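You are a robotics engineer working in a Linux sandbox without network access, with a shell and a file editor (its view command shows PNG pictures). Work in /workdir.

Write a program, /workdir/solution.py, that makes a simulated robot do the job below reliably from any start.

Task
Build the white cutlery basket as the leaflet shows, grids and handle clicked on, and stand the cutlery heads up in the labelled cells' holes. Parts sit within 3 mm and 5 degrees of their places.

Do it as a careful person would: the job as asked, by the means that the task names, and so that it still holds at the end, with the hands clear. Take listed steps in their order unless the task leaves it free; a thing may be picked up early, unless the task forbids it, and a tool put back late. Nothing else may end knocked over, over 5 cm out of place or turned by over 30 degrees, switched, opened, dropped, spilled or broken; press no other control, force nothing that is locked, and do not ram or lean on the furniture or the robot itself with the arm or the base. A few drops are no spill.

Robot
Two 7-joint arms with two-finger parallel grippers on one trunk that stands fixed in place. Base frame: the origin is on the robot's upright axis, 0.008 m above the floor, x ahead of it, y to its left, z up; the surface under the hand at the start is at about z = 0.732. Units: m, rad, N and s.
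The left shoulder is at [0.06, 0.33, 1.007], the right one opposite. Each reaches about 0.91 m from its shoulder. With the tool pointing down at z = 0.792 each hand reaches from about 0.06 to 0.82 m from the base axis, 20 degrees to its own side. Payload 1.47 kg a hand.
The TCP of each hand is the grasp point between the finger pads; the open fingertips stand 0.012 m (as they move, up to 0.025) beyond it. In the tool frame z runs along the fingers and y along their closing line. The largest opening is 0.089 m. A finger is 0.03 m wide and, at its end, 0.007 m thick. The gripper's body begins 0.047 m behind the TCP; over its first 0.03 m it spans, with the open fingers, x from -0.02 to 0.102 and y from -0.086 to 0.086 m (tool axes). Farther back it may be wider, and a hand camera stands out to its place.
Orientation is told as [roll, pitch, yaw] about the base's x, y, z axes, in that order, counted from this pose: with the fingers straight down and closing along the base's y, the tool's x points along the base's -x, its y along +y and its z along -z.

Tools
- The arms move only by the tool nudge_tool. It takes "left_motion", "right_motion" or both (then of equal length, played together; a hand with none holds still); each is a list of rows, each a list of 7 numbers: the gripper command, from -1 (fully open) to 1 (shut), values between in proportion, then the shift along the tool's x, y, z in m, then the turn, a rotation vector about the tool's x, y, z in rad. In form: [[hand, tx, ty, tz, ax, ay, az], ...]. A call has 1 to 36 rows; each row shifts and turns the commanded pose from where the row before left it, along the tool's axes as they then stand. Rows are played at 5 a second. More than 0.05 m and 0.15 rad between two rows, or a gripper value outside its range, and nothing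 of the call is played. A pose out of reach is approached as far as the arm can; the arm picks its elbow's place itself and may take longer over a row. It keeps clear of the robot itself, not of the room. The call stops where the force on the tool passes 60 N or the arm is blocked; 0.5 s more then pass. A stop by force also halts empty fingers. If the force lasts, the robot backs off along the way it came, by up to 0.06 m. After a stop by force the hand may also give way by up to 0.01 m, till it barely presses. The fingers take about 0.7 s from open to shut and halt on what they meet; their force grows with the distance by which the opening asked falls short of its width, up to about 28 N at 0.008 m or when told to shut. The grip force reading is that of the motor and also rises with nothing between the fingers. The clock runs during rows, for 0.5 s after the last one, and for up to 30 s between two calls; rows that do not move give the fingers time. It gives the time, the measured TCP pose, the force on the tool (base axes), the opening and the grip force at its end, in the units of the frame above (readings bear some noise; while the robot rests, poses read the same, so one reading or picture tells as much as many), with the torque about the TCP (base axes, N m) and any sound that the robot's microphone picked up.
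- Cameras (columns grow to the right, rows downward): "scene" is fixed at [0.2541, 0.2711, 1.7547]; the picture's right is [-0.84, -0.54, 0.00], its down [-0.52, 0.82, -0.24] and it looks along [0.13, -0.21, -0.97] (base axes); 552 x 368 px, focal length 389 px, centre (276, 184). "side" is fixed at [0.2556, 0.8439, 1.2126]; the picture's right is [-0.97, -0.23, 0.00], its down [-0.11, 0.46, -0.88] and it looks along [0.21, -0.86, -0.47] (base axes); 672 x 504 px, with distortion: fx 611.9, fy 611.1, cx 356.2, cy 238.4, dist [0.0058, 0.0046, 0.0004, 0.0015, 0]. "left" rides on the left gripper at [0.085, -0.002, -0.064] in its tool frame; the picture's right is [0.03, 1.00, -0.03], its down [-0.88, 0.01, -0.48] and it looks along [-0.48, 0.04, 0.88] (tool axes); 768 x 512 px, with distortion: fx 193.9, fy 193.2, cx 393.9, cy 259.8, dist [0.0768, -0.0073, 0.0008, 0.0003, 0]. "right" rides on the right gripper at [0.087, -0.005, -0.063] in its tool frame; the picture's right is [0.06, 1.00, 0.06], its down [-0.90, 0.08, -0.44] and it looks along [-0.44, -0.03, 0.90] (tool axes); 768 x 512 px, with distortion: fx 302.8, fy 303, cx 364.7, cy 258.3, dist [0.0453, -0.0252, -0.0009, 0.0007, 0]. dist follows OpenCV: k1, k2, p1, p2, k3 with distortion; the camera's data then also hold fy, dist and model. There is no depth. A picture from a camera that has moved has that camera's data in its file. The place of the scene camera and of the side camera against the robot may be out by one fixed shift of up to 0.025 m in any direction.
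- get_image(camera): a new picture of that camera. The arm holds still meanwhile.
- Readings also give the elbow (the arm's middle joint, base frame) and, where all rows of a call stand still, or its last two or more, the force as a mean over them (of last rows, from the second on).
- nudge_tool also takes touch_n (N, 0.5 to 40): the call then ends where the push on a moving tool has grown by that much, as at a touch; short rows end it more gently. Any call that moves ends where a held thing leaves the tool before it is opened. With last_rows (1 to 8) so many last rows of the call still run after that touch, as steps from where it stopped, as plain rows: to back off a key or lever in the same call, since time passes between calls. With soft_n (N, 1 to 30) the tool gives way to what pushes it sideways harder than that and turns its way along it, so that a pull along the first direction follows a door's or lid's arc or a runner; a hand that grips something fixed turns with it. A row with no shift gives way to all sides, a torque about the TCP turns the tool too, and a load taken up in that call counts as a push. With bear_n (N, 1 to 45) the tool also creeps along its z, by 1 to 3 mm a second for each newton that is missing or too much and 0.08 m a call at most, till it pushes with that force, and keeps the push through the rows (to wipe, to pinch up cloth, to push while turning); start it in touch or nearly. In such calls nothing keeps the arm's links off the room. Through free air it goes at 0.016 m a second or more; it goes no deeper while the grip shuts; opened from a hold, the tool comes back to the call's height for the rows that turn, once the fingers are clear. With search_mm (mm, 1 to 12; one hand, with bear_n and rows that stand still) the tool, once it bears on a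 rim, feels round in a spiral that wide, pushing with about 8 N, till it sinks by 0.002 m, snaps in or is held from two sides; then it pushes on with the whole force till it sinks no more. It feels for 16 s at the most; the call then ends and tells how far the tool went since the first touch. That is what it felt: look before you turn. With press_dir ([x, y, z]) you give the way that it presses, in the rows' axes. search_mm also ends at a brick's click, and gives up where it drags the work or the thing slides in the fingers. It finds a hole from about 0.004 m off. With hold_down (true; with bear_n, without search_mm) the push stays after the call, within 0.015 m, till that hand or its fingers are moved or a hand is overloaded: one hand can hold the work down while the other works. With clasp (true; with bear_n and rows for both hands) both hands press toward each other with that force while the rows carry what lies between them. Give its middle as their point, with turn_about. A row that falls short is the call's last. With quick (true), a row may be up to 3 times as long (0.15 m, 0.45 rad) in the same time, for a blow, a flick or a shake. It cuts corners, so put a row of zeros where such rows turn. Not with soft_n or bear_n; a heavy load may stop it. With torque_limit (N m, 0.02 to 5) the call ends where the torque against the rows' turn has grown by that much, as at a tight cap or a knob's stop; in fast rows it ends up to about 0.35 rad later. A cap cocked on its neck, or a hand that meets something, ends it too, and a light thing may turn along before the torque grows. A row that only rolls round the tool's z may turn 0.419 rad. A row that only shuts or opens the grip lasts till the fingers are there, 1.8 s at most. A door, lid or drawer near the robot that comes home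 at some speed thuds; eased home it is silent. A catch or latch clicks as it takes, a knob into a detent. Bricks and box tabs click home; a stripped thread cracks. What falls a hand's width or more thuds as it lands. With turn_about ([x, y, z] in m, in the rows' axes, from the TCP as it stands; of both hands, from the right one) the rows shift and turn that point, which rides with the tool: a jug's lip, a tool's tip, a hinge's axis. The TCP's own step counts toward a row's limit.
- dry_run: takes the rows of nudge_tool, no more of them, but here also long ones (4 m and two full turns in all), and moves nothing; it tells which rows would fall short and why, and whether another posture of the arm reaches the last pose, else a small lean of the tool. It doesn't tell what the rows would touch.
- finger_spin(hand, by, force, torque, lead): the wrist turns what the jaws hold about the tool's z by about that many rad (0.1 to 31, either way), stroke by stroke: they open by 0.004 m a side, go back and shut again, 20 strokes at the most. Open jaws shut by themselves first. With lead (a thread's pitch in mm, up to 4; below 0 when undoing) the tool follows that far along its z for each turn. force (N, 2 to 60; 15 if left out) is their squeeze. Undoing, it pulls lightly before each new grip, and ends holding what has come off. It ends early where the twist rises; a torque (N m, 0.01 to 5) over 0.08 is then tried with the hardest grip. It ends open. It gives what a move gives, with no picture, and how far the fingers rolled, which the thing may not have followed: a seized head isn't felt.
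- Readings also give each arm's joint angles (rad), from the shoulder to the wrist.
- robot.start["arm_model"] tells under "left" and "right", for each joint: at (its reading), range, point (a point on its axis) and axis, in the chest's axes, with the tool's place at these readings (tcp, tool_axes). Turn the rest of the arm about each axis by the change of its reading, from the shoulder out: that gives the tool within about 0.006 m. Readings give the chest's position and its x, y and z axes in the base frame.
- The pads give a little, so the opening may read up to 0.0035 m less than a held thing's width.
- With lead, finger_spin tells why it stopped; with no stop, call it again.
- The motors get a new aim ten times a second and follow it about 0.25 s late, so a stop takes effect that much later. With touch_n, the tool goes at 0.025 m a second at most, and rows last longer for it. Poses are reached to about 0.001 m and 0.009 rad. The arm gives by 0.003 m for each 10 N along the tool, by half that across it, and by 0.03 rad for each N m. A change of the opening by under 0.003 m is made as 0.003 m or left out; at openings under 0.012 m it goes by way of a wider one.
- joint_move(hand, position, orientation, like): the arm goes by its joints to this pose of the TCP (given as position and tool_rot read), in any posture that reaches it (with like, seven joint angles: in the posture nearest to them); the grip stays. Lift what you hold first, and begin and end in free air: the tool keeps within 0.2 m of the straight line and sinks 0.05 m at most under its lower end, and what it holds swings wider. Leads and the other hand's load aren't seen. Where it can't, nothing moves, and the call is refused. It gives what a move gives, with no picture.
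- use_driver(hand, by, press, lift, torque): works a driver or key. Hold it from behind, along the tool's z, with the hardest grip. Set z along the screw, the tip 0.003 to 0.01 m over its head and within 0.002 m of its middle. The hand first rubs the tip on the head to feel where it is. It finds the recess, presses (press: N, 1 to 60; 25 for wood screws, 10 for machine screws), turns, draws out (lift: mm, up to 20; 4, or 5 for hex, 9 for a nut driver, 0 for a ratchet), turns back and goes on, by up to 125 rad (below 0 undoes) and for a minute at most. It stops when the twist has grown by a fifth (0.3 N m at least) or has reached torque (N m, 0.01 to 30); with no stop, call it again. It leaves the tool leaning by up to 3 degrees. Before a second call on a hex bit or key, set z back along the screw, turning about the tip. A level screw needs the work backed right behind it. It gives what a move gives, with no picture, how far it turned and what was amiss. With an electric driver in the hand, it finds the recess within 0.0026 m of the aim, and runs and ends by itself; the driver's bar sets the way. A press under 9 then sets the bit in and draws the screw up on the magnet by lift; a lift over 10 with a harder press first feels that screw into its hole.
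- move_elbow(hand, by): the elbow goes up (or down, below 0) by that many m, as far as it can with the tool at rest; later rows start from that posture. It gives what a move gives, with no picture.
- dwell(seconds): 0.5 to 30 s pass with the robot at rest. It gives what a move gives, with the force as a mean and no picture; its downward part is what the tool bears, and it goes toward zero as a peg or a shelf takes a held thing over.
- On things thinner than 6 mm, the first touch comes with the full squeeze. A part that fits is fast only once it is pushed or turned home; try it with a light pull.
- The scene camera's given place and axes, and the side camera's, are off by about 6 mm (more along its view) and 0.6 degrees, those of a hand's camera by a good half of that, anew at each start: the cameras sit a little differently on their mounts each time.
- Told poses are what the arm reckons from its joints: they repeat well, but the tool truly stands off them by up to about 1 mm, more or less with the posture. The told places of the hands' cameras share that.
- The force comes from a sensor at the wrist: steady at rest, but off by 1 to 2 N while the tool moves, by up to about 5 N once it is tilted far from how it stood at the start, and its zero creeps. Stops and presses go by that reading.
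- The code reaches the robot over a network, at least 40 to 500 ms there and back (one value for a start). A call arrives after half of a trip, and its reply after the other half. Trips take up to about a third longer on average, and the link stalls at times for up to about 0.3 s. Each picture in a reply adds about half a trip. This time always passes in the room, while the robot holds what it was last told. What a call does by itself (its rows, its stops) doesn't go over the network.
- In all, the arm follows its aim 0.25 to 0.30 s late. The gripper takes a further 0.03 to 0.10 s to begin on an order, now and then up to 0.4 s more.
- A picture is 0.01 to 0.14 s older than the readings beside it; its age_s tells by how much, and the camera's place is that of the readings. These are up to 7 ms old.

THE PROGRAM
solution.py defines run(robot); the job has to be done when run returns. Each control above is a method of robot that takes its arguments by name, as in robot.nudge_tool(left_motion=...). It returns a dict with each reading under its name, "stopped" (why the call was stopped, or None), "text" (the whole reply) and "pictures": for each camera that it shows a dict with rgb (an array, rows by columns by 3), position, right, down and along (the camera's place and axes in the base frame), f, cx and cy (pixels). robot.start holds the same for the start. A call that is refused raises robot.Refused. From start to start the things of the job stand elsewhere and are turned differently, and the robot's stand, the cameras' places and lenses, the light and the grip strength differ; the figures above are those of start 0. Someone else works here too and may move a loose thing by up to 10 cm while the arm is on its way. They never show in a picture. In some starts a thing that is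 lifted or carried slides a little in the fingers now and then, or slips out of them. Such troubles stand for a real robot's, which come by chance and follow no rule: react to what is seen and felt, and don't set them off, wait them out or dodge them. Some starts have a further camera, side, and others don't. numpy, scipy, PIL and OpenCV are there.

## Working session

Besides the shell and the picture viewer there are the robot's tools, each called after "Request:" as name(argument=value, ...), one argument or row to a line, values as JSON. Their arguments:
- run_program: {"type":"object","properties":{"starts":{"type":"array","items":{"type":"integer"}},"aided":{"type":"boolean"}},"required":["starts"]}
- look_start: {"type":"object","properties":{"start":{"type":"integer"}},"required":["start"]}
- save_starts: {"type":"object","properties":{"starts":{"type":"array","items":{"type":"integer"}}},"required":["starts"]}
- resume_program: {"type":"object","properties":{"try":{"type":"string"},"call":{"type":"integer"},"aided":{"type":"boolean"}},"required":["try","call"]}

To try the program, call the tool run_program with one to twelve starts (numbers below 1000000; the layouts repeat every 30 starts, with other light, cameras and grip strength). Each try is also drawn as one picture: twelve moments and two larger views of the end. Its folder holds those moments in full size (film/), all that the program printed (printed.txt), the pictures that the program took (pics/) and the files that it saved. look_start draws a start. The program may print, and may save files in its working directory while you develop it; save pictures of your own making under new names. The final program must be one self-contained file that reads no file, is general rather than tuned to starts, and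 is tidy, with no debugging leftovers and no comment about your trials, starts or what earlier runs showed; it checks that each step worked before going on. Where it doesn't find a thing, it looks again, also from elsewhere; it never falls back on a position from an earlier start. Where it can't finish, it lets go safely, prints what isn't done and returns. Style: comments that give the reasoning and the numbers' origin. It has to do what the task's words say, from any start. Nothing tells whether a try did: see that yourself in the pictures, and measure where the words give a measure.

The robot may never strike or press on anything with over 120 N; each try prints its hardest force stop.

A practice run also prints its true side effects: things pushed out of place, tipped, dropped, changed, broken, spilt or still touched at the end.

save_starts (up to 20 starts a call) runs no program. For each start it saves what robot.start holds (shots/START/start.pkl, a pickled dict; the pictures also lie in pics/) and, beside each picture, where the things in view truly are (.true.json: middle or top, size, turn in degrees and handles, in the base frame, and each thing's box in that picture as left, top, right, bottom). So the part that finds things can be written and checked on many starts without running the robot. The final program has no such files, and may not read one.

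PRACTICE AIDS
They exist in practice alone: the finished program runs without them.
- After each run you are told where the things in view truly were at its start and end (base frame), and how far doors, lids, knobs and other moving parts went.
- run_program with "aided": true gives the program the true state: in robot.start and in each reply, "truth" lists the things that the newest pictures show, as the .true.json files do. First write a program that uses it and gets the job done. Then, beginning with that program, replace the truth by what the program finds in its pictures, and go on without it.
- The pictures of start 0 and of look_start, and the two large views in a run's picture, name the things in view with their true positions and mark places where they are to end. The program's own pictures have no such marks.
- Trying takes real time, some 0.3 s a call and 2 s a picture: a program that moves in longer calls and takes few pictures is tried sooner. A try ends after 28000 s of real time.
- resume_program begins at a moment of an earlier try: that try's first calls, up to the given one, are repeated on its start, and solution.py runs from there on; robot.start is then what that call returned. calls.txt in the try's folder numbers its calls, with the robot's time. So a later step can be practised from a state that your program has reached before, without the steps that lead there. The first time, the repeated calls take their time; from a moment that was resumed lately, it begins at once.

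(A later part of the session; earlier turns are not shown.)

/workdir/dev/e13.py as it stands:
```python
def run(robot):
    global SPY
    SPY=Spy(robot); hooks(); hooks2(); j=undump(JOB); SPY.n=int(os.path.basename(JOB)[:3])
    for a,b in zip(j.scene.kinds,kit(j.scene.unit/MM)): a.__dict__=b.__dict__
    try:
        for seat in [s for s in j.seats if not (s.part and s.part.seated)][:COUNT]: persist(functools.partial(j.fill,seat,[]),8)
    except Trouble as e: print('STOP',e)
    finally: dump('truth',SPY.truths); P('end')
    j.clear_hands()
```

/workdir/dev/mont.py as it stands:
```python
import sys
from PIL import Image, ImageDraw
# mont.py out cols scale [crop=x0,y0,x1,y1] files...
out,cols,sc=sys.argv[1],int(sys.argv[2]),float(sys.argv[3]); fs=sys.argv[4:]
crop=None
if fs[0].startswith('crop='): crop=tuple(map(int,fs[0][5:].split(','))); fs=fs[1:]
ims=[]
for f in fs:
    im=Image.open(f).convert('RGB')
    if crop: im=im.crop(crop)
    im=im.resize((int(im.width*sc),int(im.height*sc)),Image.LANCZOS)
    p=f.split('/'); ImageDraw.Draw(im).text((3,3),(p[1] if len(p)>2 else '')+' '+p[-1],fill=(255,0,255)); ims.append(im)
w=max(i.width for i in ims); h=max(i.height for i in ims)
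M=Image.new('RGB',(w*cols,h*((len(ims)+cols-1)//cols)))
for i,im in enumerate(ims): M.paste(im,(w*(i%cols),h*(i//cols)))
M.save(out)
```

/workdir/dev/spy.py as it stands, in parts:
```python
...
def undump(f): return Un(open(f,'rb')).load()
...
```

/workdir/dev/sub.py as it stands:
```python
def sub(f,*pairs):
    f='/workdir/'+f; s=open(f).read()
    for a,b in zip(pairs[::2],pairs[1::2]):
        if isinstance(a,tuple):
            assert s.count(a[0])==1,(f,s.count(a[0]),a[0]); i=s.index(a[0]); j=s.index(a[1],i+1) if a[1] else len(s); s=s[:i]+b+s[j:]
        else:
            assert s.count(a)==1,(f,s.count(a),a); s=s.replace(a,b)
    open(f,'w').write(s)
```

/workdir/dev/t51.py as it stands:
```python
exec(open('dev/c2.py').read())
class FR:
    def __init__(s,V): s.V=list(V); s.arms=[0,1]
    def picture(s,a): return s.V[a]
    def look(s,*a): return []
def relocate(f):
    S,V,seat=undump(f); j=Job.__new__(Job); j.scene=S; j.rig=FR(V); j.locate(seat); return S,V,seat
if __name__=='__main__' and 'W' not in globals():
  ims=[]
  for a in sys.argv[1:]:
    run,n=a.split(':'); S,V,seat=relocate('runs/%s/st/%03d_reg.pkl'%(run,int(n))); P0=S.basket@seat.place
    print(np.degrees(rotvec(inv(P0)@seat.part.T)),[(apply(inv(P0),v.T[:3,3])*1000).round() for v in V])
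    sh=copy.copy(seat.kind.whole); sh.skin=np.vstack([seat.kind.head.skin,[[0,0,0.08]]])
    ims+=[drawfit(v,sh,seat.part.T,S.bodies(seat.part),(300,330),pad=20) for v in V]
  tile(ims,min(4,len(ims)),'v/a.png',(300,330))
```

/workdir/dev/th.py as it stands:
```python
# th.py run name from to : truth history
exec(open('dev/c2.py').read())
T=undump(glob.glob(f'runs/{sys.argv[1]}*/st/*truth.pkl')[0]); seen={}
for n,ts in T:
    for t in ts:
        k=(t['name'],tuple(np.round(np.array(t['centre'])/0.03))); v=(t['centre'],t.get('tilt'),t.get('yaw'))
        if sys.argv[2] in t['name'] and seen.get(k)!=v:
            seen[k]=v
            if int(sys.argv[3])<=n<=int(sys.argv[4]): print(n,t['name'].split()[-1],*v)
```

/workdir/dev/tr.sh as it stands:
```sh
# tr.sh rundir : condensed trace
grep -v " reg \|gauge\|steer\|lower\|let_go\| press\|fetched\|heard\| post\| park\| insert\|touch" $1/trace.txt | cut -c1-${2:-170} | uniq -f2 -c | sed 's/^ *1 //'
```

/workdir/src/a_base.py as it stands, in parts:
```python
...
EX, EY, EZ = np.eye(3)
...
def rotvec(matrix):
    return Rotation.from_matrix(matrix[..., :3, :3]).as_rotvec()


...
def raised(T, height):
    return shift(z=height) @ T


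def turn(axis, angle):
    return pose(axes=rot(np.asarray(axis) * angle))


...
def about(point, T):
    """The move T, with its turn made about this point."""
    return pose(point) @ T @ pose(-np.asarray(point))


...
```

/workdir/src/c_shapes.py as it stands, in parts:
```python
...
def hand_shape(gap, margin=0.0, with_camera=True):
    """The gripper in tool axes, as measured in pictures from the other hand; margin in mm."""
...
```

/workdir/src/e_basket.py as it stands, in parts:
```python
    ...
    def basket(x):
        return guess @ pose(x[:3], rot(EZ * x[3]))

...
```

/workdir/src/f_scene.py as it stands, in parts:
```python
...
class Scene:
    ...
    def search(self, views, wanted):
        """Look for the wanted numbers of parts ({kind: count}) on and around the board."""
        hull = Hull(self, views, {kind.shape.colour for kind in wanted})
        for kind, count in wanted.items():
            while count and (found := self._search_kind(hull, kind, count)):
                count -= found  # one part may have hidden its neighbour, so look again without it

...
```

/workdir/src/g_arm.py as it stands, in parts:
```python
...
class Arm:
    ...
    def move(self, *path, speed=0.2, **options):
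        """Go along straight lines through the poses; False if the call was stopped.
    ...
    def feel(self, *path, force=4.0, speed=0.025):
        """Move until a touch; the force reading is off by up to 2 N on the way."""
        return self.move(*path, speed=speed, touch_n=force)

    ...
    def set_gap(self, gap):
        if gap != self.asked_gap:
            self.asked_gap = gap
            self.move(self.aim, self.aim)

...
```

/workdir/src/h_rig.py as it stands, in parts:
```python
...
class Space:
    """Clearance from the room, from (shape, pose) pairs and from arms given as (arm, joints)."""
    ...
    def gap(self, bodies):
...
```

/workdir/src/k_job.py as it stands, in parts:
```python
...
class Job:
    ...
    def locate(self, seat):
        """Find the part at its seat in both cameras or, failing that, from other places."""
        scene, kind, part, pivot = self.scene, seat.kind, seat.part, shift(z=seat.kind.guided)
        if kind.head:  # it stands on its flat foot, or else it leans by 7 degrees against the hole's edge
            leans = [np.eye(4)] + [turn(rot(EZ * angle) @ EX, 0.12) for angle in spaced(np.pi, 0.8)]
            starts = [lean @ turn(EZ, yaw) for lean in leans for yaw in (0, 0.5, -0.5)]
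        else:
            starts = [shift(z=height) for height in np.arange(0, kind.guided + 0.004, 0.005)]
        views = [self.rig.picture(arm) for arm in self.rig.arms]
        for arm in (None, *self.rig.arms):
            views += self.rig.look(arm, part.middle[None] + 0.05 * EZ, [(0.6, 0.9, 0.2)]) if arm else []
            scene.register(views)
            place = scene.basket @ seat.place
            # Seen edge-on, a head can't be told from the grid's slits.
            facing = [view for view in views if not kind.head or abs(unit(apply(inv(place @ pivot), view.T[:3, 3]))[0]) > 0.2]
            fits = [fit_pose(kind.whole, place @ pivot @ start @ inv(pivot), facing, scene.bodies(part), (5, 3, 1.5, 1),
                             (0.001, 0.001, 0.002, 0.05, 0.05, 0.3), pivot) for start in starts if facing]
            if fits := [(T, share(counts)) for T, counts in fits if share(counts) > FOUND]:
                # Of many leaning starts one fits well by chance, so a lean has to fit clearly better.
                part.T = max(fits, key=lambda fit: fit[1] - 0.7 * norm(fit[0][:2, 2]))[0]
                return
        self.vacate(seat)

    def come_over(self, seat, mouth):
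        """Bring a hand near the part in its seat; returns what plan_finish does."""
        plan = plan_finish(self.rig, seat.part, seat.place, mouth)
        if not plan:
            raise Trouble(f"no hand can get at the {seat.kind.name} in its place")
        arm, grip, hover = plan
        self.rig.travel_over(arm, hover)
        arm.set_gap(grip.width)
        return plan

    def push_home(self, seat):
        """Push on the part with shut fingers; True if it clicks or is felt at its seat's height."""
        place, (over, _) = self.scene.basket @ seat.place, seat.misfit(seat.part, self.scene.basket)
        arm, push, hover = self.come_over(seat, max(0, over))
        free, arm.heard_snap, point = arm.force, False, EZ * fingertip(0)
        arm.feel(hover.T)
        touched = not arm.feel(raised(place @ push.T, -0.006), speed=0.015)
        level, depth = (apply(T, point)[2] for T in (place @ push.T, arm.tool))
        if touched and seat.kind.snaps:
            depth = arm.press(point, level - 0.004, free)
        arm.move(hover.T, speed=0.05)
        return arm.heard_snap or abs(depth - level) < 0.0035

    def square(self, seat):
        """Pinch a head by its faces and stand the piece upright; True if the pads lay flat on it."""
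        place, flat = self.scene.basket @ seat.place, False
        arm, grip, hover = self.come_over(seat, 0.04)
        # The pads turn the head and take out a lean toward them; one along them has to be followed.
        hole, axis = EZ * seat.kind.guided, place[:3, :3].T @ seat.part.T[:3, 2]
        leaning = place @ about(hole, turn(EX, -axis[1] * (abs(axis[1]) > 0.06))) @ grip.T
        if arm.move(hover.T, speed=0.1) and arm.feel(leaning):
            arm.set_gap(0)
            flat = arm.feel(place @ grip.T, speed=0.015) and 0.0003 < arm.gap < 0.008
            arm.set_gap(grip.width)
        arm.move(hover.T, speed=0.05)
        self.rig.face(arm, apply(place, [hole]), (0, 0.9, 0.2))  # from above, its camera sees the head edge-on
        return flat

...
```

Request:
run_program(
  starts=[6,14,20,22,23,26],
  aided=true,
)

```text
start 6: the program ran to its end; ended at 1230 s after 703 calls; force stops 0; side effects: none; picture: runs/033_start6/film.png
truly, at the start (base frame, m): grey divider middle [0.514, 0.272, 0.795], turned -90.0 degrees; grey divider middle [0.514, 0.228, 0.795], turned -90.0 degrees; blue fork middle [0.503, -0.119, 0.773], turned -90.0 degrees; blue fork middle [0.504, -0.23, 0.773], turned -90.0 degrees; red spoon middle [0.503, -0.267, 0.773], turned -90.0 degrees; red spoon middle [0.502, -0.156, 0.773], turned -90.0 degrees; yellow teaspoon middle [0.487, -0.193, 0.773], turned -90.0 degrees; yellow teaspoon middle [0.488, -0.304, 0.773], turned -90.0 degrees; teal grid middle [0.451, 0.321, 0.765], turned -49.0 degrees; teal grid middle [0.395, 0.067, 0.765], turned 159.0 degrees; teal grid middle [0.555, 0.41, 0.765], turned 32.0 degrees; teal handle middle [0.62, 0.342, 0.806], turned 152.0 degrees; white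 cutlery basket middle [0.562, 0.052, 0.798], turned -90.0 degrees; cutlery basket board middle [0.515, 0.052, 0.761], turned -90.0 degrees; basket leaflet middle [0.814, 0.124, 0.877], turned -83.0 degrees
truly, at the end (base frame, m): grey divider middle [0.555, 0.009, 0.799], turned -90.0 degrees; grey divider middle [0.554, 0.095, 0.799], turned -90.0 degrees; blue fork middle [0.555, 0.159, 0.854], turned -89.0 degrees; blue fork middle [0.555, 0.119, 0.854], turned -89.0 degrees; red spoon middle [0.553, 0.032, 0.852], turned -90.0 degrees; red spoon middle [0.553, 0.072, 0.852], turned -90.0 degrees; yellow teaspoon middle [0.554, -0.012, 0.837], turned -77.0 degrees; yellow teaspoon middle [0.555, -0.056, 0.837], turned -89.0 degrees; teal grid middle [0.554, 0.138, 0.842], turned 90.0 degrees; teal grid middle [0.555, 0.052, 0.842], turned -90.0 degrees; teal grid middle [0.555, -0.034, 0.842], turned -90.0 degrees; teal handle middle [0.588, 0.053, 0.854], turned 91.0 degrees
Trying again: the divider left the left hand.
Trying again: the divider is no longer where it was.
Not done: a teaspoon stands askew in its hole.

start 14: the program ran to its end; ended at 1550 s after 866 calls; force stops 0; side effects: none; picture: runs/033_start14/film.png
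truly, at the start (base frame, m): grey divider middle [0.609, 0.168, 0.799], turned -80.0 degrees; grey divider middle [0.617, 0.126, 0.799], turned -80.0 degrees; blue fork middle [0.662, -0.21, 0.778], turned -80.0 degrees; blue fork middle [0.681, -0.317, 0.778], turned -80.0 degrees; red spoon middle [0.685, -0.352, 0.778], turned -80.0 degrees; red spoon middle [0.666, -0.246, 0.778], turned -80.0 degrees; yellow teaspoon middle [0.658, -0.284, 0.778], turned -80.0 degrees; yellow teaspoon middle [0.677, -0.39, 0.778], turned -80.0 degrees; teal grid middle [0.503, 0.01, 0.77], turned -91.0 degrees; teal grid middle [0.444, 0.267, 0.77], turned -26.0 degrees; teal grid middle [0.598, 0.283, 0.77], turned 6.0 degrees; teal handle middle [0.716, 0.218, 0.81], turned -71.0 degrees
truly, at the end (base frame, m): grey divider middle [0.69, -0.079, 0.803], turned -80.0 degrees; grey divider middle [0.676, 0.004, 0.803], turned 100.0 degrees; blue fork middle [0.674, 0.027, 0.857], turned -80.0 degrees; blue fork middle [0.666, 0.065, 0.857], turned -79.0 degrees; red spoon middle [0.681, -0.017, 0.855], turned -80.0 degrees; red spoon middle [0.687, -0.058, 0.855], turned -80.0 degrees; yellow teaspoon middle [0.701, -0.138, 0.84], turned -80.0 degrees; yellow teaspoon middle [0.694, -0.1, 0.84], turned -80.0 degrees; teal grid middle [0.684, -0.037, 0.845], turned -80.0 degrees; teal grid middle [0.698, -0.12, 0.846], turned 100.0 degrees; teal grid middle [0.669, 0.046, 0.845], turned 100.0 degrees; teal handle middle [0.716, -0.031, 0.857], turned -80.0 degrees
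Trying again: the grid left the left hand.
Trying again: the grid left the left hand.
Trying again: the grid is not in its place.
Trying again: the grid is not in its place.
Trying again: the grid is not in its place.
The basket is built and the cutlery stands in it.

start 20: the program ran to its end; ended at 1150 s after 587 calls; force stops 0; side effects: none; picture: runs/033_start20/film.png
truly, at the start (base frame, m): grey divider middle [0.599, 0.248, 0.798], turned -84.0 degrees; grey divider middle [0.604, 0.204, 0.798], turned -84.0 degrees; blue fork middle [0.63, -0.146, 0.776], turned -84.0 degrees; blue fork middle [0.642, -0.258, 0.776], turned -84.0 degrees; red spoon middle [0.644, -0.295, 0.776], turned -84.0 degrees; red spoon middle [0.632, -0.184, 0.776], turned -84.0 degrees; yellow teaspoon middle [0.621, -0.223, 0.776], turned -84.0 degrees; yellow teaspoon middle [0.633, -0.334, 0.776], turned -84.0 degrees; teal grid middle [0.445, 0.387, 0.768], turned 26.0 degrees; teal grid middle [0.469, 0.217, 0.768], turned 37.0 degrees; teal grid middle [0.605, 0.313, 0.768], turned -74.0 degrees; teal handle middle [0.691, 0.317, 0.809], turned -21.0 degrees; white cutlery basket middle [0.67, 0.032, 0.801], turned -84.0 degrees; cutlery basket board middle [0.624, 0.027, 0.764], turned -84.0 degrees
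truly, at the end (base frame, m): grey divider middle [0.668, -0.013, 0.802], turned 96.0 degrees; grey divider middle [0.659, 0.074, 0.802], turned 96.0 degrees; blue fork middle [0.652, 0.139, 0.858], turned -84.0 degrees; blue fork middle [0.656, 0.095, 0.858], turned -84.0 degrees; red spoon middle [0.666, 0.01, 0.856], turned -84.0 degrees; red spoon middle [0.661, 0.051, 0.856], turned -84.0 degrees; yellow teaspoon middle [0.67, -0.036, 0.84], turned -84.0 degrees; yellow teaspoon middle [0.676, -0.077, 0.84], turned -21.0 degrees; teal grid middle [0.663, 0.031, 0.845], turned -84.0 degrees; teal grid middle [0.654, 0.117, 0.845], turned -84.0 degrees; teal grid middle [0.673, -0.056, 0.845], turned 96.0 degrees; teal handle middle [0.697, 0.034, 0.858], turned -84.0 degrees
Not done: a teaspoon stands askew in its hole.

start 22: the program ran to its end; ended at 1389 s after 611 calls; force stops 0; side effects: none; picture: runs/033_start22/film.png
truly, at the start (base frame, m): grey divider middle [0.484, 0.244, 0.787], turned -98.0 degrees; grey divider middle [0.478, 0.202, 0.787], turned -98.0 degrees; blue fork middle [0.419, -0.132, 0.766], turned -98.0 degrees; blue fork middle [0.404, -0.24, 0.766], turned -98.0 degrees; red spoon middle [0.398, -0.275, 0.766], turned -98.0 degrees; red spoon middle [0.412, -0.168, 0.766], turned -98.0 degrees; yellow teaspoon middle [0.393, -0.202, 0.766], turned -98.0 degrees; yellow teaspoon middle [0.388, -0.312, 0.766], turned -98.0 degrees; teal grid middle [0.432, 0.358, 0.757], turned -108.0 degrees; teal grid middle [0.408, 0.142, 0.757], turned 105.0 degrees; teal grid middle [0.52, 0.394, 0.757], turned 67.0 degrees; teal handle middle [0.58, 0.286, 0.798], turned 140.0 degrees; white cutlery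 basket middle [0.5, 0.025, 0.789], turned -98.0 degrees; cutlery basket board middle [0.455, 0.031, 0.754], turned -98.0 degrees
truly, at the end (base frame, m): grey divider middle [0.487, -0.017, 0.791], turned 82.0 degrees; grey divider middle [0.498, 0.067, 0.791], turned -98.0 degrees; blue fork middle [0.503, 0.088, 0.845], turned -98.0 degrees; blue fork middle [0.508, 0.129, 0.845], turned -98.0 degrees; red spoon middle [0.489, 0.006, 0.843], turned -98.0 degrees; red spoon middle [0.495, 0.045, 0.843], turned -98.0 degrees; yellow teaspoon middle [0.484, -0.037, 0.828], turned -98.0 degrees; yellow teaspoon middle [0.478, -0.079, 0.828], turned -98.0 degrees; teal grid middle [0.505, 0.109, 0.833], turned 82.0 degrees; teal grid middle [0.481, -0.058, 0.833], turned -98.0 degrees; teal grid middle [0.493, 0.025, 0.833], turned 82.0 degrees; teal handle middle [0.525, 0.021, 0.845], turned 82.0 degrees; white cutlery basket middle [0.5, 0.024, 0.789], turned -98.0 degrees; cutlery basket board middle [0.455, 0.031, 0.754], turned -98.0 degrees
Trying again: the grid is no longer where it was.
Trying again: the basket is no longer where it was.
The basket is built and the cutlery stands in it.

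start 23: the program ran to its end; ended at 1087 s after 502 calls; force stops 0; side effects: none; picture: runs/033_start23/film.png
truly, at the start (base frame, m): grey divider middle [0.399, 0.285, 0.786], turned -84.0 degrees; grey divider middle [0.403, 0.243, 0.786], turned -84.0 degrees; blue fork middle [0.423, -0.094, 0.765], turned -84.0 degrees; blue fork middle [0.433, -0.201, 0.765], turned -84.0 degrees; red spoon middle [0.435, -0.237, 0.765], turned -84.0 degrees; red spoon middle [0.424, -0.129, 0.765], turned -84.0 degrees; yellow teaspoon middle [0.413, -0.167, 0.765], turned -84.0 degrees; yellow teaspoon middle [0.424, -0.274, 0.765], turned -84.0 degrees; teal grid middle [0.29, 0.33, 0.757], turned -160.0 degrees; teal grid middle [0.296, 0.183, 0.757], turned 102.0 degrees; teal grid middle [0.396, 0.353, 0.757], turned 84.0 degrees; teal handle middle [0.495, 0.335, 0.797], turned 71.0 degrees; white cutlery basket middle [0.464, 0.077, 0.788], turned -84.0 degrees; cutlery basket board middle [0.419, 0.072, 0.753], turned -84.0 degrees; basket leaflet middle [0.732, 0.21, 0.869], turned -72.0 degrees
truly, at the end (base frame, m): grey divider middle [0.461, 0.034, 0.79], turned 95.0 degrees; grey divider middle [0.453, 0.117, 0.79], turned -84.0 degrees; blue fork middle [0.448, 0.179, 0.843], turned -85.0 degrees; blue fork middle [0.452, 0.139, 0.843], turned -84.0 degrees; red spoon middle [0.458, 0.055, 0.841], turned -84.0 degrees; red spoon middle [0.454, 0.097, 0.841], turned -85.0 degrees; yellow teaspoon middle [0.463, 0.013, 0.827], turned -85.0 degrees; yellow teaspoon middle [0.466, -0.027, 0.827], turned -85.0 degrees; teal grid middle [0.465, -0.008, 0.831], turned -85.0 degrees; teal grid middle [0.457, 0.076, 0.831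], turned -85.0 degrees; teal grid middle [0.449, 0.159, 0.831], turned 95.0 degrees; teal handle middle [0.489, 0.079, 0.843], turned -85.0 degrees; white cutlery basket middle [0.464, 0.076, 0.788], turned -85.0 degrees; cutlery basket board middle [0.419, 0.072, 0.753], turned -84.0 degrees
The basket is built and the cutlery stands in it.

start 26: the program ran to its end; ended at 1079 s after 603 calls; force stops 0; side effects: none; picture: runs/033_start26/film.png
truly, at the start (base frame, m): grey divider middle [0.569, 0.251, 0.792], turned -80.0 degrees; grey divider middle [0.576, 0.209, 0.792], turned -80.0 degrees; blue fork middle [0.619, -0.121, 0.772], turned -80.0 degrees; blue fork middle [0.637, -0.226, 0.772], turned -80.0 degrees; red spoon middle [0.641, -0.261, 0.772], turned -80.0 degrees; red spoon middle [0.623, -0.156, 0.772], turned -80.0 degrees; yellow teaspoon middle [0.615, -0.193, 0.772], turned -80.0 degrees; yellow teaspoon middle [0.633, -0.298, 0.772], turned -80.0 degrees; teal grid middle [0.428, 0.359, 0.763], turned 97.0 degrees; teal grid middle [0.449, 0.181, 0.763], turned -126.0 degrees; teal grid middle [0.541, 0.389, 0.763], turned -150.0 degrees; teal handle middle [0.651, 0.342, 0.803], turned 1.0 degrees; white cutlery basket middle [0.648, 0.05, 0.795], turned -80.0 degrees; cutlery basket board middle [0.604, 0.043, 0.76], turned -80.0 degrees
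truly, at the end (base frame, m): grey divider middle [0.649, 0.008, 0.796], turned 100.0 degrees; grey divider middle [0.635, 0.089, 0.796], turned 100.0 degrees; blue fork middle [0.624, 0.151, 0.849], turned -80.0 degrees; blue fork middle [0.631, 0.111, 0.849], turned -80.0 degrees; red spoon middle [0.647, 0.029, 0.847], turned -80.0 degrees; red spoon middle [0.637, 0.069, 0.847], turned -80.0 degrees; yellow teaspoon middle [0.652, -0.012, 0.833], turned -80.0 degrees; yellow teaspoon middle [0.659, -0.051, 0.833], turned -80.0 degrees; teal grid middle [0.628, 0.13, 0.837], turned 100.0 degrees; teal grid middle [0.656, -0.033, 0.837], turned -81.0 degrees; teal grid middle [0.642, 0.049, 0.837], turned 100.0 degrees; teal handle middle [0.673, 0.054, 0.849], turned -80.0 degrees
Trying again: the grid left the left hand.
The basket is built and the cutlery stands in it.
```

```bash
cd /workdir && for s in 6 20; do echo == $s; bash dev/tr.sh runs/033_start$s 170 | awk '/PLAN teaspoon/{f=1} f' | head -60; done
```

```text
== 6
542 981s PLAN teaspoon right cost 0.24 at [-147.7 -245.1   17.6] tilt90 yaw-180 open 27.43 to [  0.  -65.2   3.8] tilt0 yaw-180 h 55.0 cpu 4.29
569 1037s locate teaspoon [-1.1  0.5 -0.5] [ 1.3 -2.3 13.4] 69:54 ('true', 1, 13) cpu 0.71
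569 1037s  finish left 0.28 44.89 cpu 0.13
579 1062s square False [11.2]
581 1062s locate teaspoon [-1.3  0.4 -0.2] [ 1.3 -1.9 13.2] 79:28/71:54 ('true', 1, 13) cpu 1.06
581 1062s  finish left 0.28 44.89 cpu 0.12
591 1086s square False [11.2]
593 1086s locate teaspoon [-1.3  0.6 -0.2] [ 1.5 -2.  14. ] 76:28/74:54 ('true', 1, 13) cpu 1.12
593 1086s  finish left 0.28 44.89 cpu 0.13
603 1111s square False [11.2]
605 1111s locate teaspoon [-1.5  0.5  0.2] [ 1.2 -1.9 12.7] 73:28/81:54 ('true', 1, 13) cpu 1.1
605 1111s  finish left 0.28 44.89 cpu 0.13
615 1135s square False [11.2]
617 1135s locate teaspoon [-1.5  0.3  0.2] [ 1.1 -1.9 13.4] 76:28/74:54 ('true', 1, 13) cpu 1.06
617 1135s  finish left 0.0 44.89 cpu 0.06
617 1135s PLAN teaspoon right cost 0.0 at [-147.6 -356.1   17.8] tilt90 yaw-180 open 27.43 to [   0.  -107.2    3.8] tilt0 yaw-180 h 39.0 cpu 2.51
647 1191s locate teaspoon [ 0.2 -0.2 -0.9] [ 0.7 -1.6 17.1] 67:33/81:55 ('true', 0, 17) cpu 1.12
647 1191s  finish left 0.0 44.89 cpu 0.06
658 1218s square True [5.1]
660 1218s locate teaspoon [-0.5 -0.8 -0.3] [ 0.3 -2.5 -0.7] 81:37/85:55 ('true', 0, 1) cpu 1.12
667 1230s end 114.38
== 20
423 837s PLAN teaspoon right cost 0.0 at [-148.7 -247.4   18.4] tilt90 yaw-174 open 39.57 to [  0.  -66.    3.8] tilt0 yaw-174 h 39.0 cpu 2.12
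451 900s locate teaspoon [-0.1  0.2 -1. ] [ 0.3 -1.1 24.7] 81:38/77:52 ('true', 0, 26) cpu 1.03
451 900s  finish right 0.49 45.45 cpu 0.25
467 934s square True [5.7]
469 934s locate teaspoon [-0.6 -0.8 -1.3] [ 0.5 -1.5 -0.8] 85:39/89:47 ('true', 0, 0) cpu 1.16
469 934s  finish right 0.21 45.45 cpu 0.17
469 934s PLAN teaspoon right cost 0.7 at [-149.6 -359.8   18.1] tilt90 yaw-174 open 27.57 to [   0.  -108.6    3.8] tilt0 yaw-174 h 39.0 cpu 4.25
495 987s locate teaspoon [-1.   0.5 -3.1] [-2.7  6.  27.4] 58:40/69:51 ('true', 0, 66) cpu 1.07
495 987s  finish right 0.21 45.45 cpu 0.17
511 1021s square False [24.8]
513 1021s locate teaspoon [-0.1 -0.1 -1. ] [-5.1  5.6 26.8] 59:42/57:50 ('true', 4, 66) cpu 1.22
513 1021s  finish right 0.21 45.45 cpu 0.18
529 1054s square False [24.4]
531 1054s locate teaspoon [-1.  -0.8 -1.7] [ 0.9  2.3 31.3] 66:43/52:48 ('true', 7, 64) cpu 1.11
531 1054s  finish right 0.21 45.45 cpu 0.17
547 1085s square False [24.4]
549 1085s locate teaspoon [-1.3  0.2 -1.9] [ 4.8  1.5 39. ] 56:43/60:46 ('true', 7, 64) cpu 1.12
549 1085s  finish right 0.21 45.45 cpu 0.17
565 1117s square False [24.4]
574 1129s locate teaspoon [-0.1 -0.6 -1.1] [ 1.3  1.9 37.7] 57:44/53:48/65:41 ('true', 4, 63) cpu 3.16
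586 1150s end 98.37
```

```bash
cd /workdir && cat > dev/t55.py <<'EOF'
import re,sys,glob
for f in sorted(sum((glob.glob('runs/%s_start*/trace.txt'%r) for r in sys.argv[1:]),[])):
    prev=fin=sq=None; out=[]
    for l in open(f):
        m=re.search(r"locate (fork|spoon|teaspoon).*'true', (\S+), (\S+)\)",l)
        if m:
            if sq and (abs(int(prev[3]))>5 or abs(int(m[3]))>2 or 'False' in sq): out.append('%s %s/%s>%s/%s %s %s;'%(m[1][0],prev[3],prev[2],m[3],m[2],fin,sq))
            prev=m; sq=None
        elif ' finish' in l: fin=' '.join(l.split()[3:5])[:1]+l.split()[4] if 'none' not in l else None
        elif ' square' in l: sq=''.join(l.split()[3:]).replace('True','')
    if out: print(f[5:-10],*out)
EOF
python3 dev/t55.py 029 032 033
```

```text
032_start10 t -17/0>0/0 r0.0 [5.1];
032_start17 s -35/0>1/0 l0.0 [5.2]; s 8/0>0/0 l0.0 [5.2]; t 16/1>0/0 l0.28 [5.2]; t -48/2>0/4 l0.0 [5.2];
032_start19 f -10/0>0/0 l0.0 [2.7]; s -34/0>0/0 l0.0 [5.1]; t 15/0>0/0 l0.28 [5.1]; t -44/9>0/1 l0.0 [5.1];
032_start4 s -23/0>0/0 l0.21 [5.2]; t -45/0>0/0 l0.52 [5.2];
032_start5 f -8/0>0/0 l0.21 [2.9]; s 15/0>0/2 l0.9 [5.2]; s -11/0>0/0 r0.52 [5.2]; t 28/0>0/0 r0.49 [5.2]; t -12/0>0/0 r0.0 [5.2];
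032_start8 s 8/0>0/0 l0.0 [5.3]; t 15/2>0/2 l0.28 [5.3]; t -15/0>0/0 l0.0 [5.3];
033_start14 s 6/0>0/0 l1.0 [5.1]; t 23/0>0/0 r0.49 [5.1]; t -34/0>0/0 r0.21 [5.1];
033_start20 f -6/0>0/0 l0.0 [2.7]; s 11/0>0/0 l0.21 [5.7]; t 26/0>0/0 r0.49 [5.7]; t 66/0>66/4 r0.21 False[24.8]; t 66/4>64/7 r0.21 False[24.4]; t 64/7>64/7 r0.21 False[24.4]; t 64/7>63/4 r0.21 False[24.4];
033_start22 s -13/0>0/0 l0.0 [5.2]; t -31/2>0/3 l0.28 [5.2]; t -14/0>0/0 l0.0 [5.2];
033_start23 f 7/0>1/0 l0.0 [2.9]; s -33/0>0/0 l0.0 [5.0]; s -58/0>1/0 l0.0 [5.0]; t 7/0>0/0 l0.28 [5.0]; t 26/0>0/0 l0.0 [5.0];
033_start26 f -9/0>0/0 l0.0 [2.7]; s -18/0>0/1 l0.0 [5.1]; s 20/0>0/2 l0.0 [5.1];
033_start6 s 11/0>0/0 l0.0 [5.1]; s 6/0>0/0 l0.0 [5.1]; t 13/1>13/1 l0.28 False[11.2]; t 13/1>13/1 l0.28 False[11.2]; t 13/1>13/1 l0.28 False[11.2]; t 13/1>13/1 l0.28 False[11.2]; t 17/0>1/0 l0.0 [5.1];
```

```bash
cd /workdir && cat dev/rs.sh; ls runs/033_start6/im | tail -22 | tr '\n' ' '; sed -n '570,582p' runs/033_start6/calls.txt | cut -c1-200; python3 dev/t51.py 033_start6:581 033_start20:495
```

```text
# rs.sh run call count : build a solution that resumes a job
(cat src/*.py dev/spy.py dev/e13.py; echo "JOB='$(ls /workdir/runs/$1*/st/$2_job.pkl)'; COUNT=${3:-12}") > solution.py; tail -1 solution.py
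553_right.png 560_left.png 561_right.png 568_left.png 569_right.png 580_left.png 581_right.png 592_left.png 593_right.png 604_left.png 605_right.png 616_left.png 617_right.png 624_right.png 626_right.png 628_right.png 638_left.png 639_right.png 646_left.png 647_right.png 659_left.png 660_right.png 570 1040.5 s nudge_tool
571 1045.8 s joint_move
572 1046.8 s dwell
573 1048.2 s nudge_tool
574 1051.0 s nudge_tool
575 1053.0 s nudge_tool
576 1054.9 s nudge_tool
577 1059.5 s joint_move
578 1060.6 s dwell
579 1062.2 s nudge_tool
580 1062.3 s get_image
581 1062.4 s get_image
582 1065.3 s nudge_tool
[ 1.3  -1.94 13.16] [array([-134.,   34.,  340.]), array([-98.,   2., 237.])]
[-2.7   5.96 27.39] [array([-48., 143., 242.]), array([-90., -81., 199.])]
```

View /workdir/v/a.png

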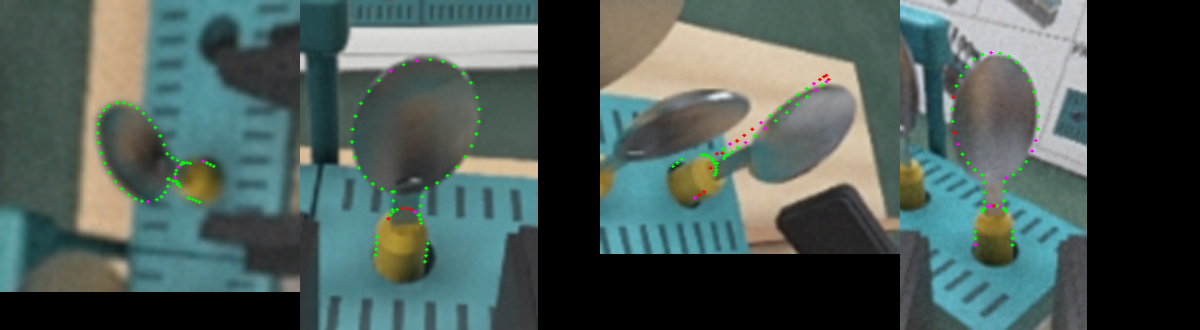

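```bash
cd /workdir && awk '$1>=553 && $1<=591' runs/033_start6/trace.txt | cut -c1-260 | grep -v " reg "; sed -n '/def world/,/return/p' dev/t22.py | head -40; python3 dev/mont.py v/a.png 2 0.8 runs/033_start6/im/568_left.png runs/033_start6/im/569_right.png
```

```text
555 1014s fetched gap 11.2/11.4 y 94:84 [ 1.9  0.  -0. ]; y 94:89 ; y 81:84 [ 0.5  0.  -0. ]; y 90:91 ; y 59:83 [-0.   0.2  0.1];
561 1024s gauge [  1.6    0.09 107.15] r[-0.3 -1.4 -0.2] F[-1.8 -1.1  2.7] gap11.2 slid [ 3.2  0.  -0.4] [ 0.  -1.3  0.2] 43:48/70:29 43 cpu 1.2
562 1027s  steer [ 0.63  0.18 94.35] r[-0.  -0.2 -0.1] F[-1.6 -1.1  2.7] gap11.2 
563 1030s  lower [ 0.93 -0.03 73.65] r[-0.  -0.2 -0.1] F[-1.6 -1.2  2.6] gap11.2 True
564 1031s  lower [ 0.23  0.18 54.55] r[-0.  -0.2 -0.1] F[-2.  -1.1  2.6] gap11.2 True
567 1037s  let_go [ 0.23  0.18 54.55] r[-0.  -0.2 -0.1] F[-1.7 -1.2  3. ] gap30.0 
567 1037s  insert [ 0.23  0.18 54.55] r[-0.  -0.2 -0.1] F[-1.7 -1.2  3. ] gap30.0 False
569 1037s locate teaspoon [-1.1  0.5 -0.5] [ 1.3 -2.3 13.4] 69:54 ('true', 1, 13) cpu 0.71
569 1037s  finish left 0.28 44.89 cpu 0.13
579 1062s square False [11.2]
581 1062s locate teaspoon [-1.3  0.4 -0.2] [ 1.3 -1.9 13.2] 79:28/71:54 ('true', 1, 13) cpu 1.06
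581 1062s  finish left 0.28 44.89 cpu 0.12
591 1086s square False [11.2]
def world(s):
    r=R(); r.start=pickle.load(open(f'shots/{s}/start.pkl','rb')); rig=Rig(r); x,y,z,a,k=basket(s); k*=0.982
    T=LAY[s]
    if s==9: T=[t for f in glob.glob('shots/9/pics/*.true.json') for t in json.load(open(f))['things']]; T=list({(t['name'],tuple(t['centre'])):t for t in T}.values()); x,y=.7355+.0075*np.cos(a),.0752+.0075*np.sin(a); z=.755
    S=rig.scene=Scene(pose((x,y,z),rot(EZ*a))@shift(-0.00725*k),k)
    for kind in S.kinds:
        for t in [t for t in T if t['name'].split()[-1]==kind.name][:NUMBERS[kind.name]]:
            S.parts.append(Part(kind,pose(t['centre'],rot(EZ*np.radians(t['yaw']+90)))@(turn(EY,np.pi/2) if kind.head else np.eye(4))@shift(z=-t['size'][2]/2)))
    d,g,h,f,sp,te=S.kinds
    seats=[(d,(0,y,FLOOR)) for y in(SLOT_Y,-SLOT_Y)]+[(g,(0,y,RIM[2]-PLUG)) for y in(CELL_Y,0,-CELL_Y)]+[(h,(SOCKET[0],0,HANDLE_SEAT))]+[(c,(0,y+e,FLOOR)) for c,y in((f,CELL_Y),(sp,0),(te,-CELL_Y)) for e in(HOLE_Y,-HOLE_Y)]
    return rig,S,seats
```

View /workdir/v/a.png

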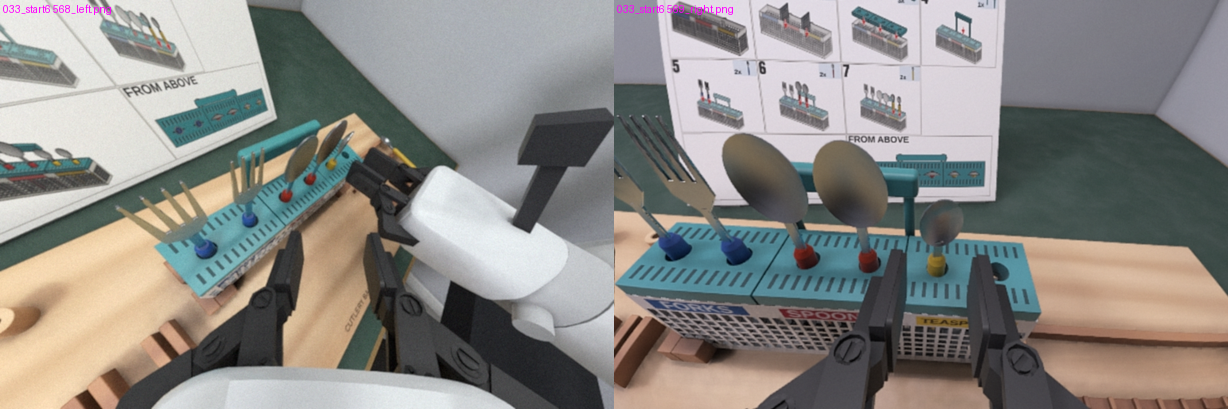

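```bash
cd /workdir && cat > /tmp/t.py <<'EOF'
exec(open('dev/c2.py').read())
S,V,seat=undump('runs/033_start6/st/569_reg.pkl')
g=[g for g in seat.kind.finishes if abs(g.cost-0.28)<1e-6]
sp=Space(S,[(hand_shape(0.03),V[1].tool)])
for x in g: print([round(1000*sp.gap([(hand_shape(x.width),raised(S.basket@seat.place@x.T,h))]),1) for h in (0.054,0.04,0.02,0)])
EOF
python3 /tmp/t.py
```

```text
[np.float64(16.3), np.float64(16.3), np.float64(3.6), np.float64(-2.8)]
[np.float64(16.3), np.float64(16.3), np.float64(3.6), np.float64(-2.8)]
```

```bash
cd /workdir && cat > /tmp/e.py <<'EOF'
from sub import sub
sub('src/k_job.py',
"for yaw in (0, 0.5, -0.5)]","for yaw in (0, 0.5, -0.5, 1, -1, 1.5)]",
"        arm, grip, hover = plan\n","        arm, grip, hover = plan\n        self.rig.make_room(arm, [(hand_shape(grip.width), T) for T in (hover.T, self.scene.basket @ seat.place @ grip.T)])\n",
("        place, flat = self.scene","        arm.move(hover.T, speed=0.05)\n        self.rig.face"),
'''        place, flat = self.scene.basket @ seat.place, False
        arm, grip, hover = self.come_over(seat, 0.04)
        # The pads turn the head and take out a lean toward them; one along them has to be followed.
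        hole, (lean, _, turned) = EZ * seat.kind.guided, rotvec(inv(place) @ seat.part.T)
        leaning = place @ about(hole, turn(EX, lean * (abs(lean) > 0.06))) @ grip.T
        if arm.move(hover.T, speed=0.1) and arm.feel(leaning):
            arm.set_gap(0)
            # A head that is turned by 60 degrees or more jams between the pads; then the wrist helps.
            twist = -0.3 * np.sign(turned) * (arm.gap > 0.012)
            flat = arm.feel(place @ turn(EZ, twist) @ grip.T, speed=0.015) and 0.0003 < arm.gap < 0.008
            arm.set_gap(min(grip.width, 0.03) if twist else grip.width)
''')
EOF
sed -n '/def square/,/return flat/p' src/k_job.py >/dev/null; bash dev/tr.sh runs/033_start14 170 | awk '/PLAN handle/{exit} /PLAN grid/{f=1} f' | head -70
```

```text
109 205s PLAN grid left cost 0.0 at [-30.2 329.9   0.3] tilt0 yaw96 open 79.35 to [ 0.  84.1 74.7] tilt0 yaw-170 h 0.0 cpu 0.23
123 230s !! nudge_tool {'stopped': 'stopped in row 5 (left hand): the held thing left the tool; the commanded pose is now the measured one'}
123 230s TROUBLE the grid left the left hand teal 84:74; teal 95:142/97:175/97:197;
136 245s search 4 {'grid': 1} -> 12 cpu 1.39
136 245s PLAN grid left cost 0.0 at [-30.2 328.1   0.3] tilt0 yaw97 open 79.35 to [ 0.  84.1 74.7] tilt0 yaw10 h 0.0 cpu 0.15
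151 276s TROUBLE the grid left the left hand teal 86:30; teal 89:143/95:175/97:197;
164 292s search 4 {'grid': 1} -> 12 cpu 1.31
164 292s PLAN grid left cost 0.31 at [-43.1 232.5  15.9] tilt22 yaw-122 open 79.35 to [ 0.  84.1 74.7] tilt0 yaw-170 h 0.0 cpu 0.13
200 356s locate grid [-0.1  0.4  0.8] [-0.   0.7  0.4] 90:152/88:157 ('true', 0, 0) cpu 0.22
200 356s  finish left 0.0 0 cpu 0.03
217 384s push_home grid True
219 384s locate grid [-0.1  0.1 -0.1] [ 0.1 -0.3  0.3] 93:168/92:140 ('true', 0, 0) cpu 0.21
219 384s PLAN grid right cost 0.0 at [-170.4   77.5    0. ] tilt0 yaw179 open 79.35 to [ 0.  -0.  74.7] tilt0 yaw-170 h 0.0 cpu 0.7
257 454s locate grid [-0.3 -0.4  0.9] [-0.2 -0.   0.1] 92:122/81:177 ('true', 0, 0) cpu 0.24
257 454s  finish right 0.21 0 cpu 0.08
275 487s push_home grid True
277 487s locate grid [ 0.1 -0.1  0.1] [ 0.6 -0.3 -0.2] 84:63/89:141 ('true', 0, 0) cpu 0.22
277 487s PLAN grid left cost 0.94 at [-184.3  340.2    0.3] tilt0 yaw-116 open 79.35 to [  0.  -84.1  74.7] tilt0 yaw10 h 0.0 cpu 0.84
316 560s locate grid [-0.4  0.1  1.8] [-0.7  0.5 -0.4] 93:103/87:185 ('true', 0, -1) cpu 0.24
316 560s  finish right 0.0 0 cpu 0.03
338 608s push_home grid False
338 608s TROUBLE the grid is not in its place teal 93:103/87:185; teal 93:103/87:185;
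352 628s search 4 {'grid': 1} -> 12 cpu 1.65
354 628s locate grid [-0.1 -0.3  1.3] [ 0.2  0.3 -0. ] 92:93/94:124 ('true', 0, 0) cpu 0.26
354 628s  finish right 0.0 0 cpu 0.03
382 675s push_home grid False
382 675s TROUBLE the grid is not in its place teal 92:93/94:124; teal 92:93/94:124;
396 696s search 4 {'grid': 1} -> 12 cpu 1.32
398 696s locate grid [ 0.1 -0.4  1.3] [ 0.1  0.2 -0.1] 92:78/91:124 ('true', 0, 0) cpu 0.23
398 696s  finish right 0.0 0 cpu 0.03
426 742s push_home grid False
426 742s TROUBLE the grid is not in its place teal 91:78/89:124; teal 92:78/91:124;
440 763s search 4 {'grid': 1} -> 12 cpu 1.35
442 763s locate grid [ 0.1 -0.5  1.2] [0.  0.3 0.1] 90:69/81:124 ('true', 0, 0) cpu 0.26
442 763s  finish right 0.0 0 cpu 0.03
470 810s push_home grid True
472 810s locate grid [ 0.5 -0.7  1.1] [-0.1  0.4  0. ] 87:45/64:104 ('true', 0, 0) cpu 0.25
```

```bash
cd /workdir && awk '$1>=160 && $1<=520' runs/033_start14/trace.txt | grep " press\|heard\|!!" | sed 's/\. / /g; s/\.\]/]/g; s/  */ /g' | cut -c1-420; python3 dev/th.py 033_start14 'teal grid' 300 480 | cut -c1-200 | tail -14
```

```text
195 350s press 3.6[-1 1 6] 3.6[-0 0 9] 3.7[-2 1 13] 3.7[-0 1 16] 3.5[-2 2 20] 3.2[-2 2 22] 2.8[-3 3 26] -6.2[ 2 0 15] -6.2[ 1 -0 1]
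215 381s !! nudge_tool {'heard': 'snap'}
216 383s press 5.9[-0 0 4] 5.9[0 0 7] 5.8[-1 1 11] 5.8[-1 0 14] 5.7[-1 0 17] 5.7[-1 0 20] 5.7[ 0 -0 24] 5.6[-1 0 27] 4.9[-0 0 26]* 5.2[0 0 1]*
252 448s press 3.6[-1 0 6] 3.5[-2 -1 10] 3.5[-2 -1 13] 3.5[-2 -1 16] 3.2[-1 -1 19] 2.9[-1 -0 22] 2.7[-1 -0 24] 2.4[ 0 0 26] -1.8[-1 -0 22] -1.4[-0 -0 1]
273 484s !! nudge_tool {'heard': 'snap'}
274 486s press 6.2[-1 -0 4] 5.9[-1 -0 7] 6.0[-1 -0 10] 6.0[-0 -0 13] 5.9[ 0 -0 15] 6.2[ 0 0 18] 6.2[-1 -1 22] 6.2[ 1 0 24] 6.2[-0 0 27] 6.2[-0 -0 27] 4.9[ 0 -0 26]* 5.1[-0 -0 2]*
311 554s press 4.9[-1 0 6] 4.9[-1 0 8] 4.8[-2 1 11] 4.7[-1 0 14] 4.5[-0 -1 15] 4.3[-2 0 18] 4.1[-2 0 21] 3.9[-1 -0 23] 3.7[-1 -1 26] -6.5[ 0 -1 16] -6.4[ 0 -0 1]
337 605s press 16.9[-0 -0 0] 14.8[-1 -1 2] 13.7[-1 -2 4] 12.0[ 0 -2 6] 10.3[ 0 -3 8] 7.7[ 1 -3 8] 6.4[ 1 -3 9] 6.3[-0 -4 13] 6.1[ 1 -4 16] 5.9[-1 -5 20] 5.5[ 1 -4 22] 5.0[-1 -5 26] 4.7[-0 -5 25] 4.7[-0 -5 25] 4.7[-1 -5 25] 4.7[-1 -5 25] 8.3[ 0 -3 5]
381 674s press 81.3[ 0 -1 2] 80.0[ 1 -2 4] 78.1[-0 -2 6] 76.5[ 0 -3 6] 74.3[ 0 -3 7] 72.4[ 1 -4 8] 70.7[ 1 -4 10] 68.7[ 2 -4 11] 66.1[ 1 -5 12] 63.9[ 0 -5 13] 62.2[ 2 -6 14] 60.3[ 1 -6 15] 58.0[ 2 -6 16] 56.1[ 2 -7 17] 39.4[ 1 -8 3] 37.1[-2 -8 4] 35.3[-1 -8 5] 30.1[ 1 -7 3] 27.5[ 0 -7 3] 24.7[ 1 -7 3] 24.1[-0 -3 1]
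425 741s press 72.8[ 0 -1 2] 71.2[ 1 -2 4] 69.4[-0 -3 6] 67.7[ 1 -3 7] 65.9[ 1 -3 8] 63.6[ 1 -4 9] 61.7[ 1 -4 10] 59.9[ 1 -5 11] 58.3[ 1 -5 13] 55.7[ 2 -5 13] 40.3[ 1 -6 1] 38.8[-1 -6 2] 37.0[-1 -6 3] 34.2[-1 -6 4] 32.3[ 0 -6 5] 26.6[ 1 -6 2] 24.0[ 1 -6 3] 21.7[ 1 -6 3] 17.9[ 1 -5 2] 16.0[ 1 -5 2] 15.1[ 1 -3 0]
469 809s press 64.3[ 1 -1 3] 62.7[-1 -2 4] 61.2[ 0 -2 6] 59.1[ 0 -3 7] 57.5[ 1 -3 8] 55.9[ 1 -4 9] 45.5[ 0 -3 2] 44.2[-1 -3 4] 42.4[-2 -2 5] 40.6[-1 -2 7] 32.8[-0 -3 1] 30.8[-1 -4 3] 28.2[ 0 -4 3] 25.3[ 0 -4 3] 21.5[ 1 -4 2] 17.9[ 1 -4 2] 14.7[ 2 -4 1] 12.8[ 1 -4 2] 9.1[ 0 -3 1] 6.3[ 1 -3 2] 6.3[ 0 -1 1]
304 grid [0.669, 0.046, 0.845] 0 100.0
306 grid [0.699, -0.12, 0.846] 0 100.0
307 grid [0.67, 0.046, 0.845] 0 100.0
310 grid [0.698, -0.12, 0.846] 0 100.0
310 grid [0.669, 0.046, 0.845] 0 100.0
312 grid [0.698, -0.12, 0.846] 0 99.0
328 grid [0.698, -0.119, 0.846] 0 99.0
330 grid [0.698, -0.119, 0.846] 0 100.0
331 grid [0.698, -0.119, 0.846] 1 100.0
332 grid [0.699, -0.119, 0.846] 1 100.0
333 grid [0.699, -0.119, 0.846] 3 100.0
333 grid [0.67, 0.046, 0.845] 0 100.0
337 grid [0.699, -0.12, 0.846] 0 100.0
470 grid [0.698, -0.12, 0.846] 0 100.0
```

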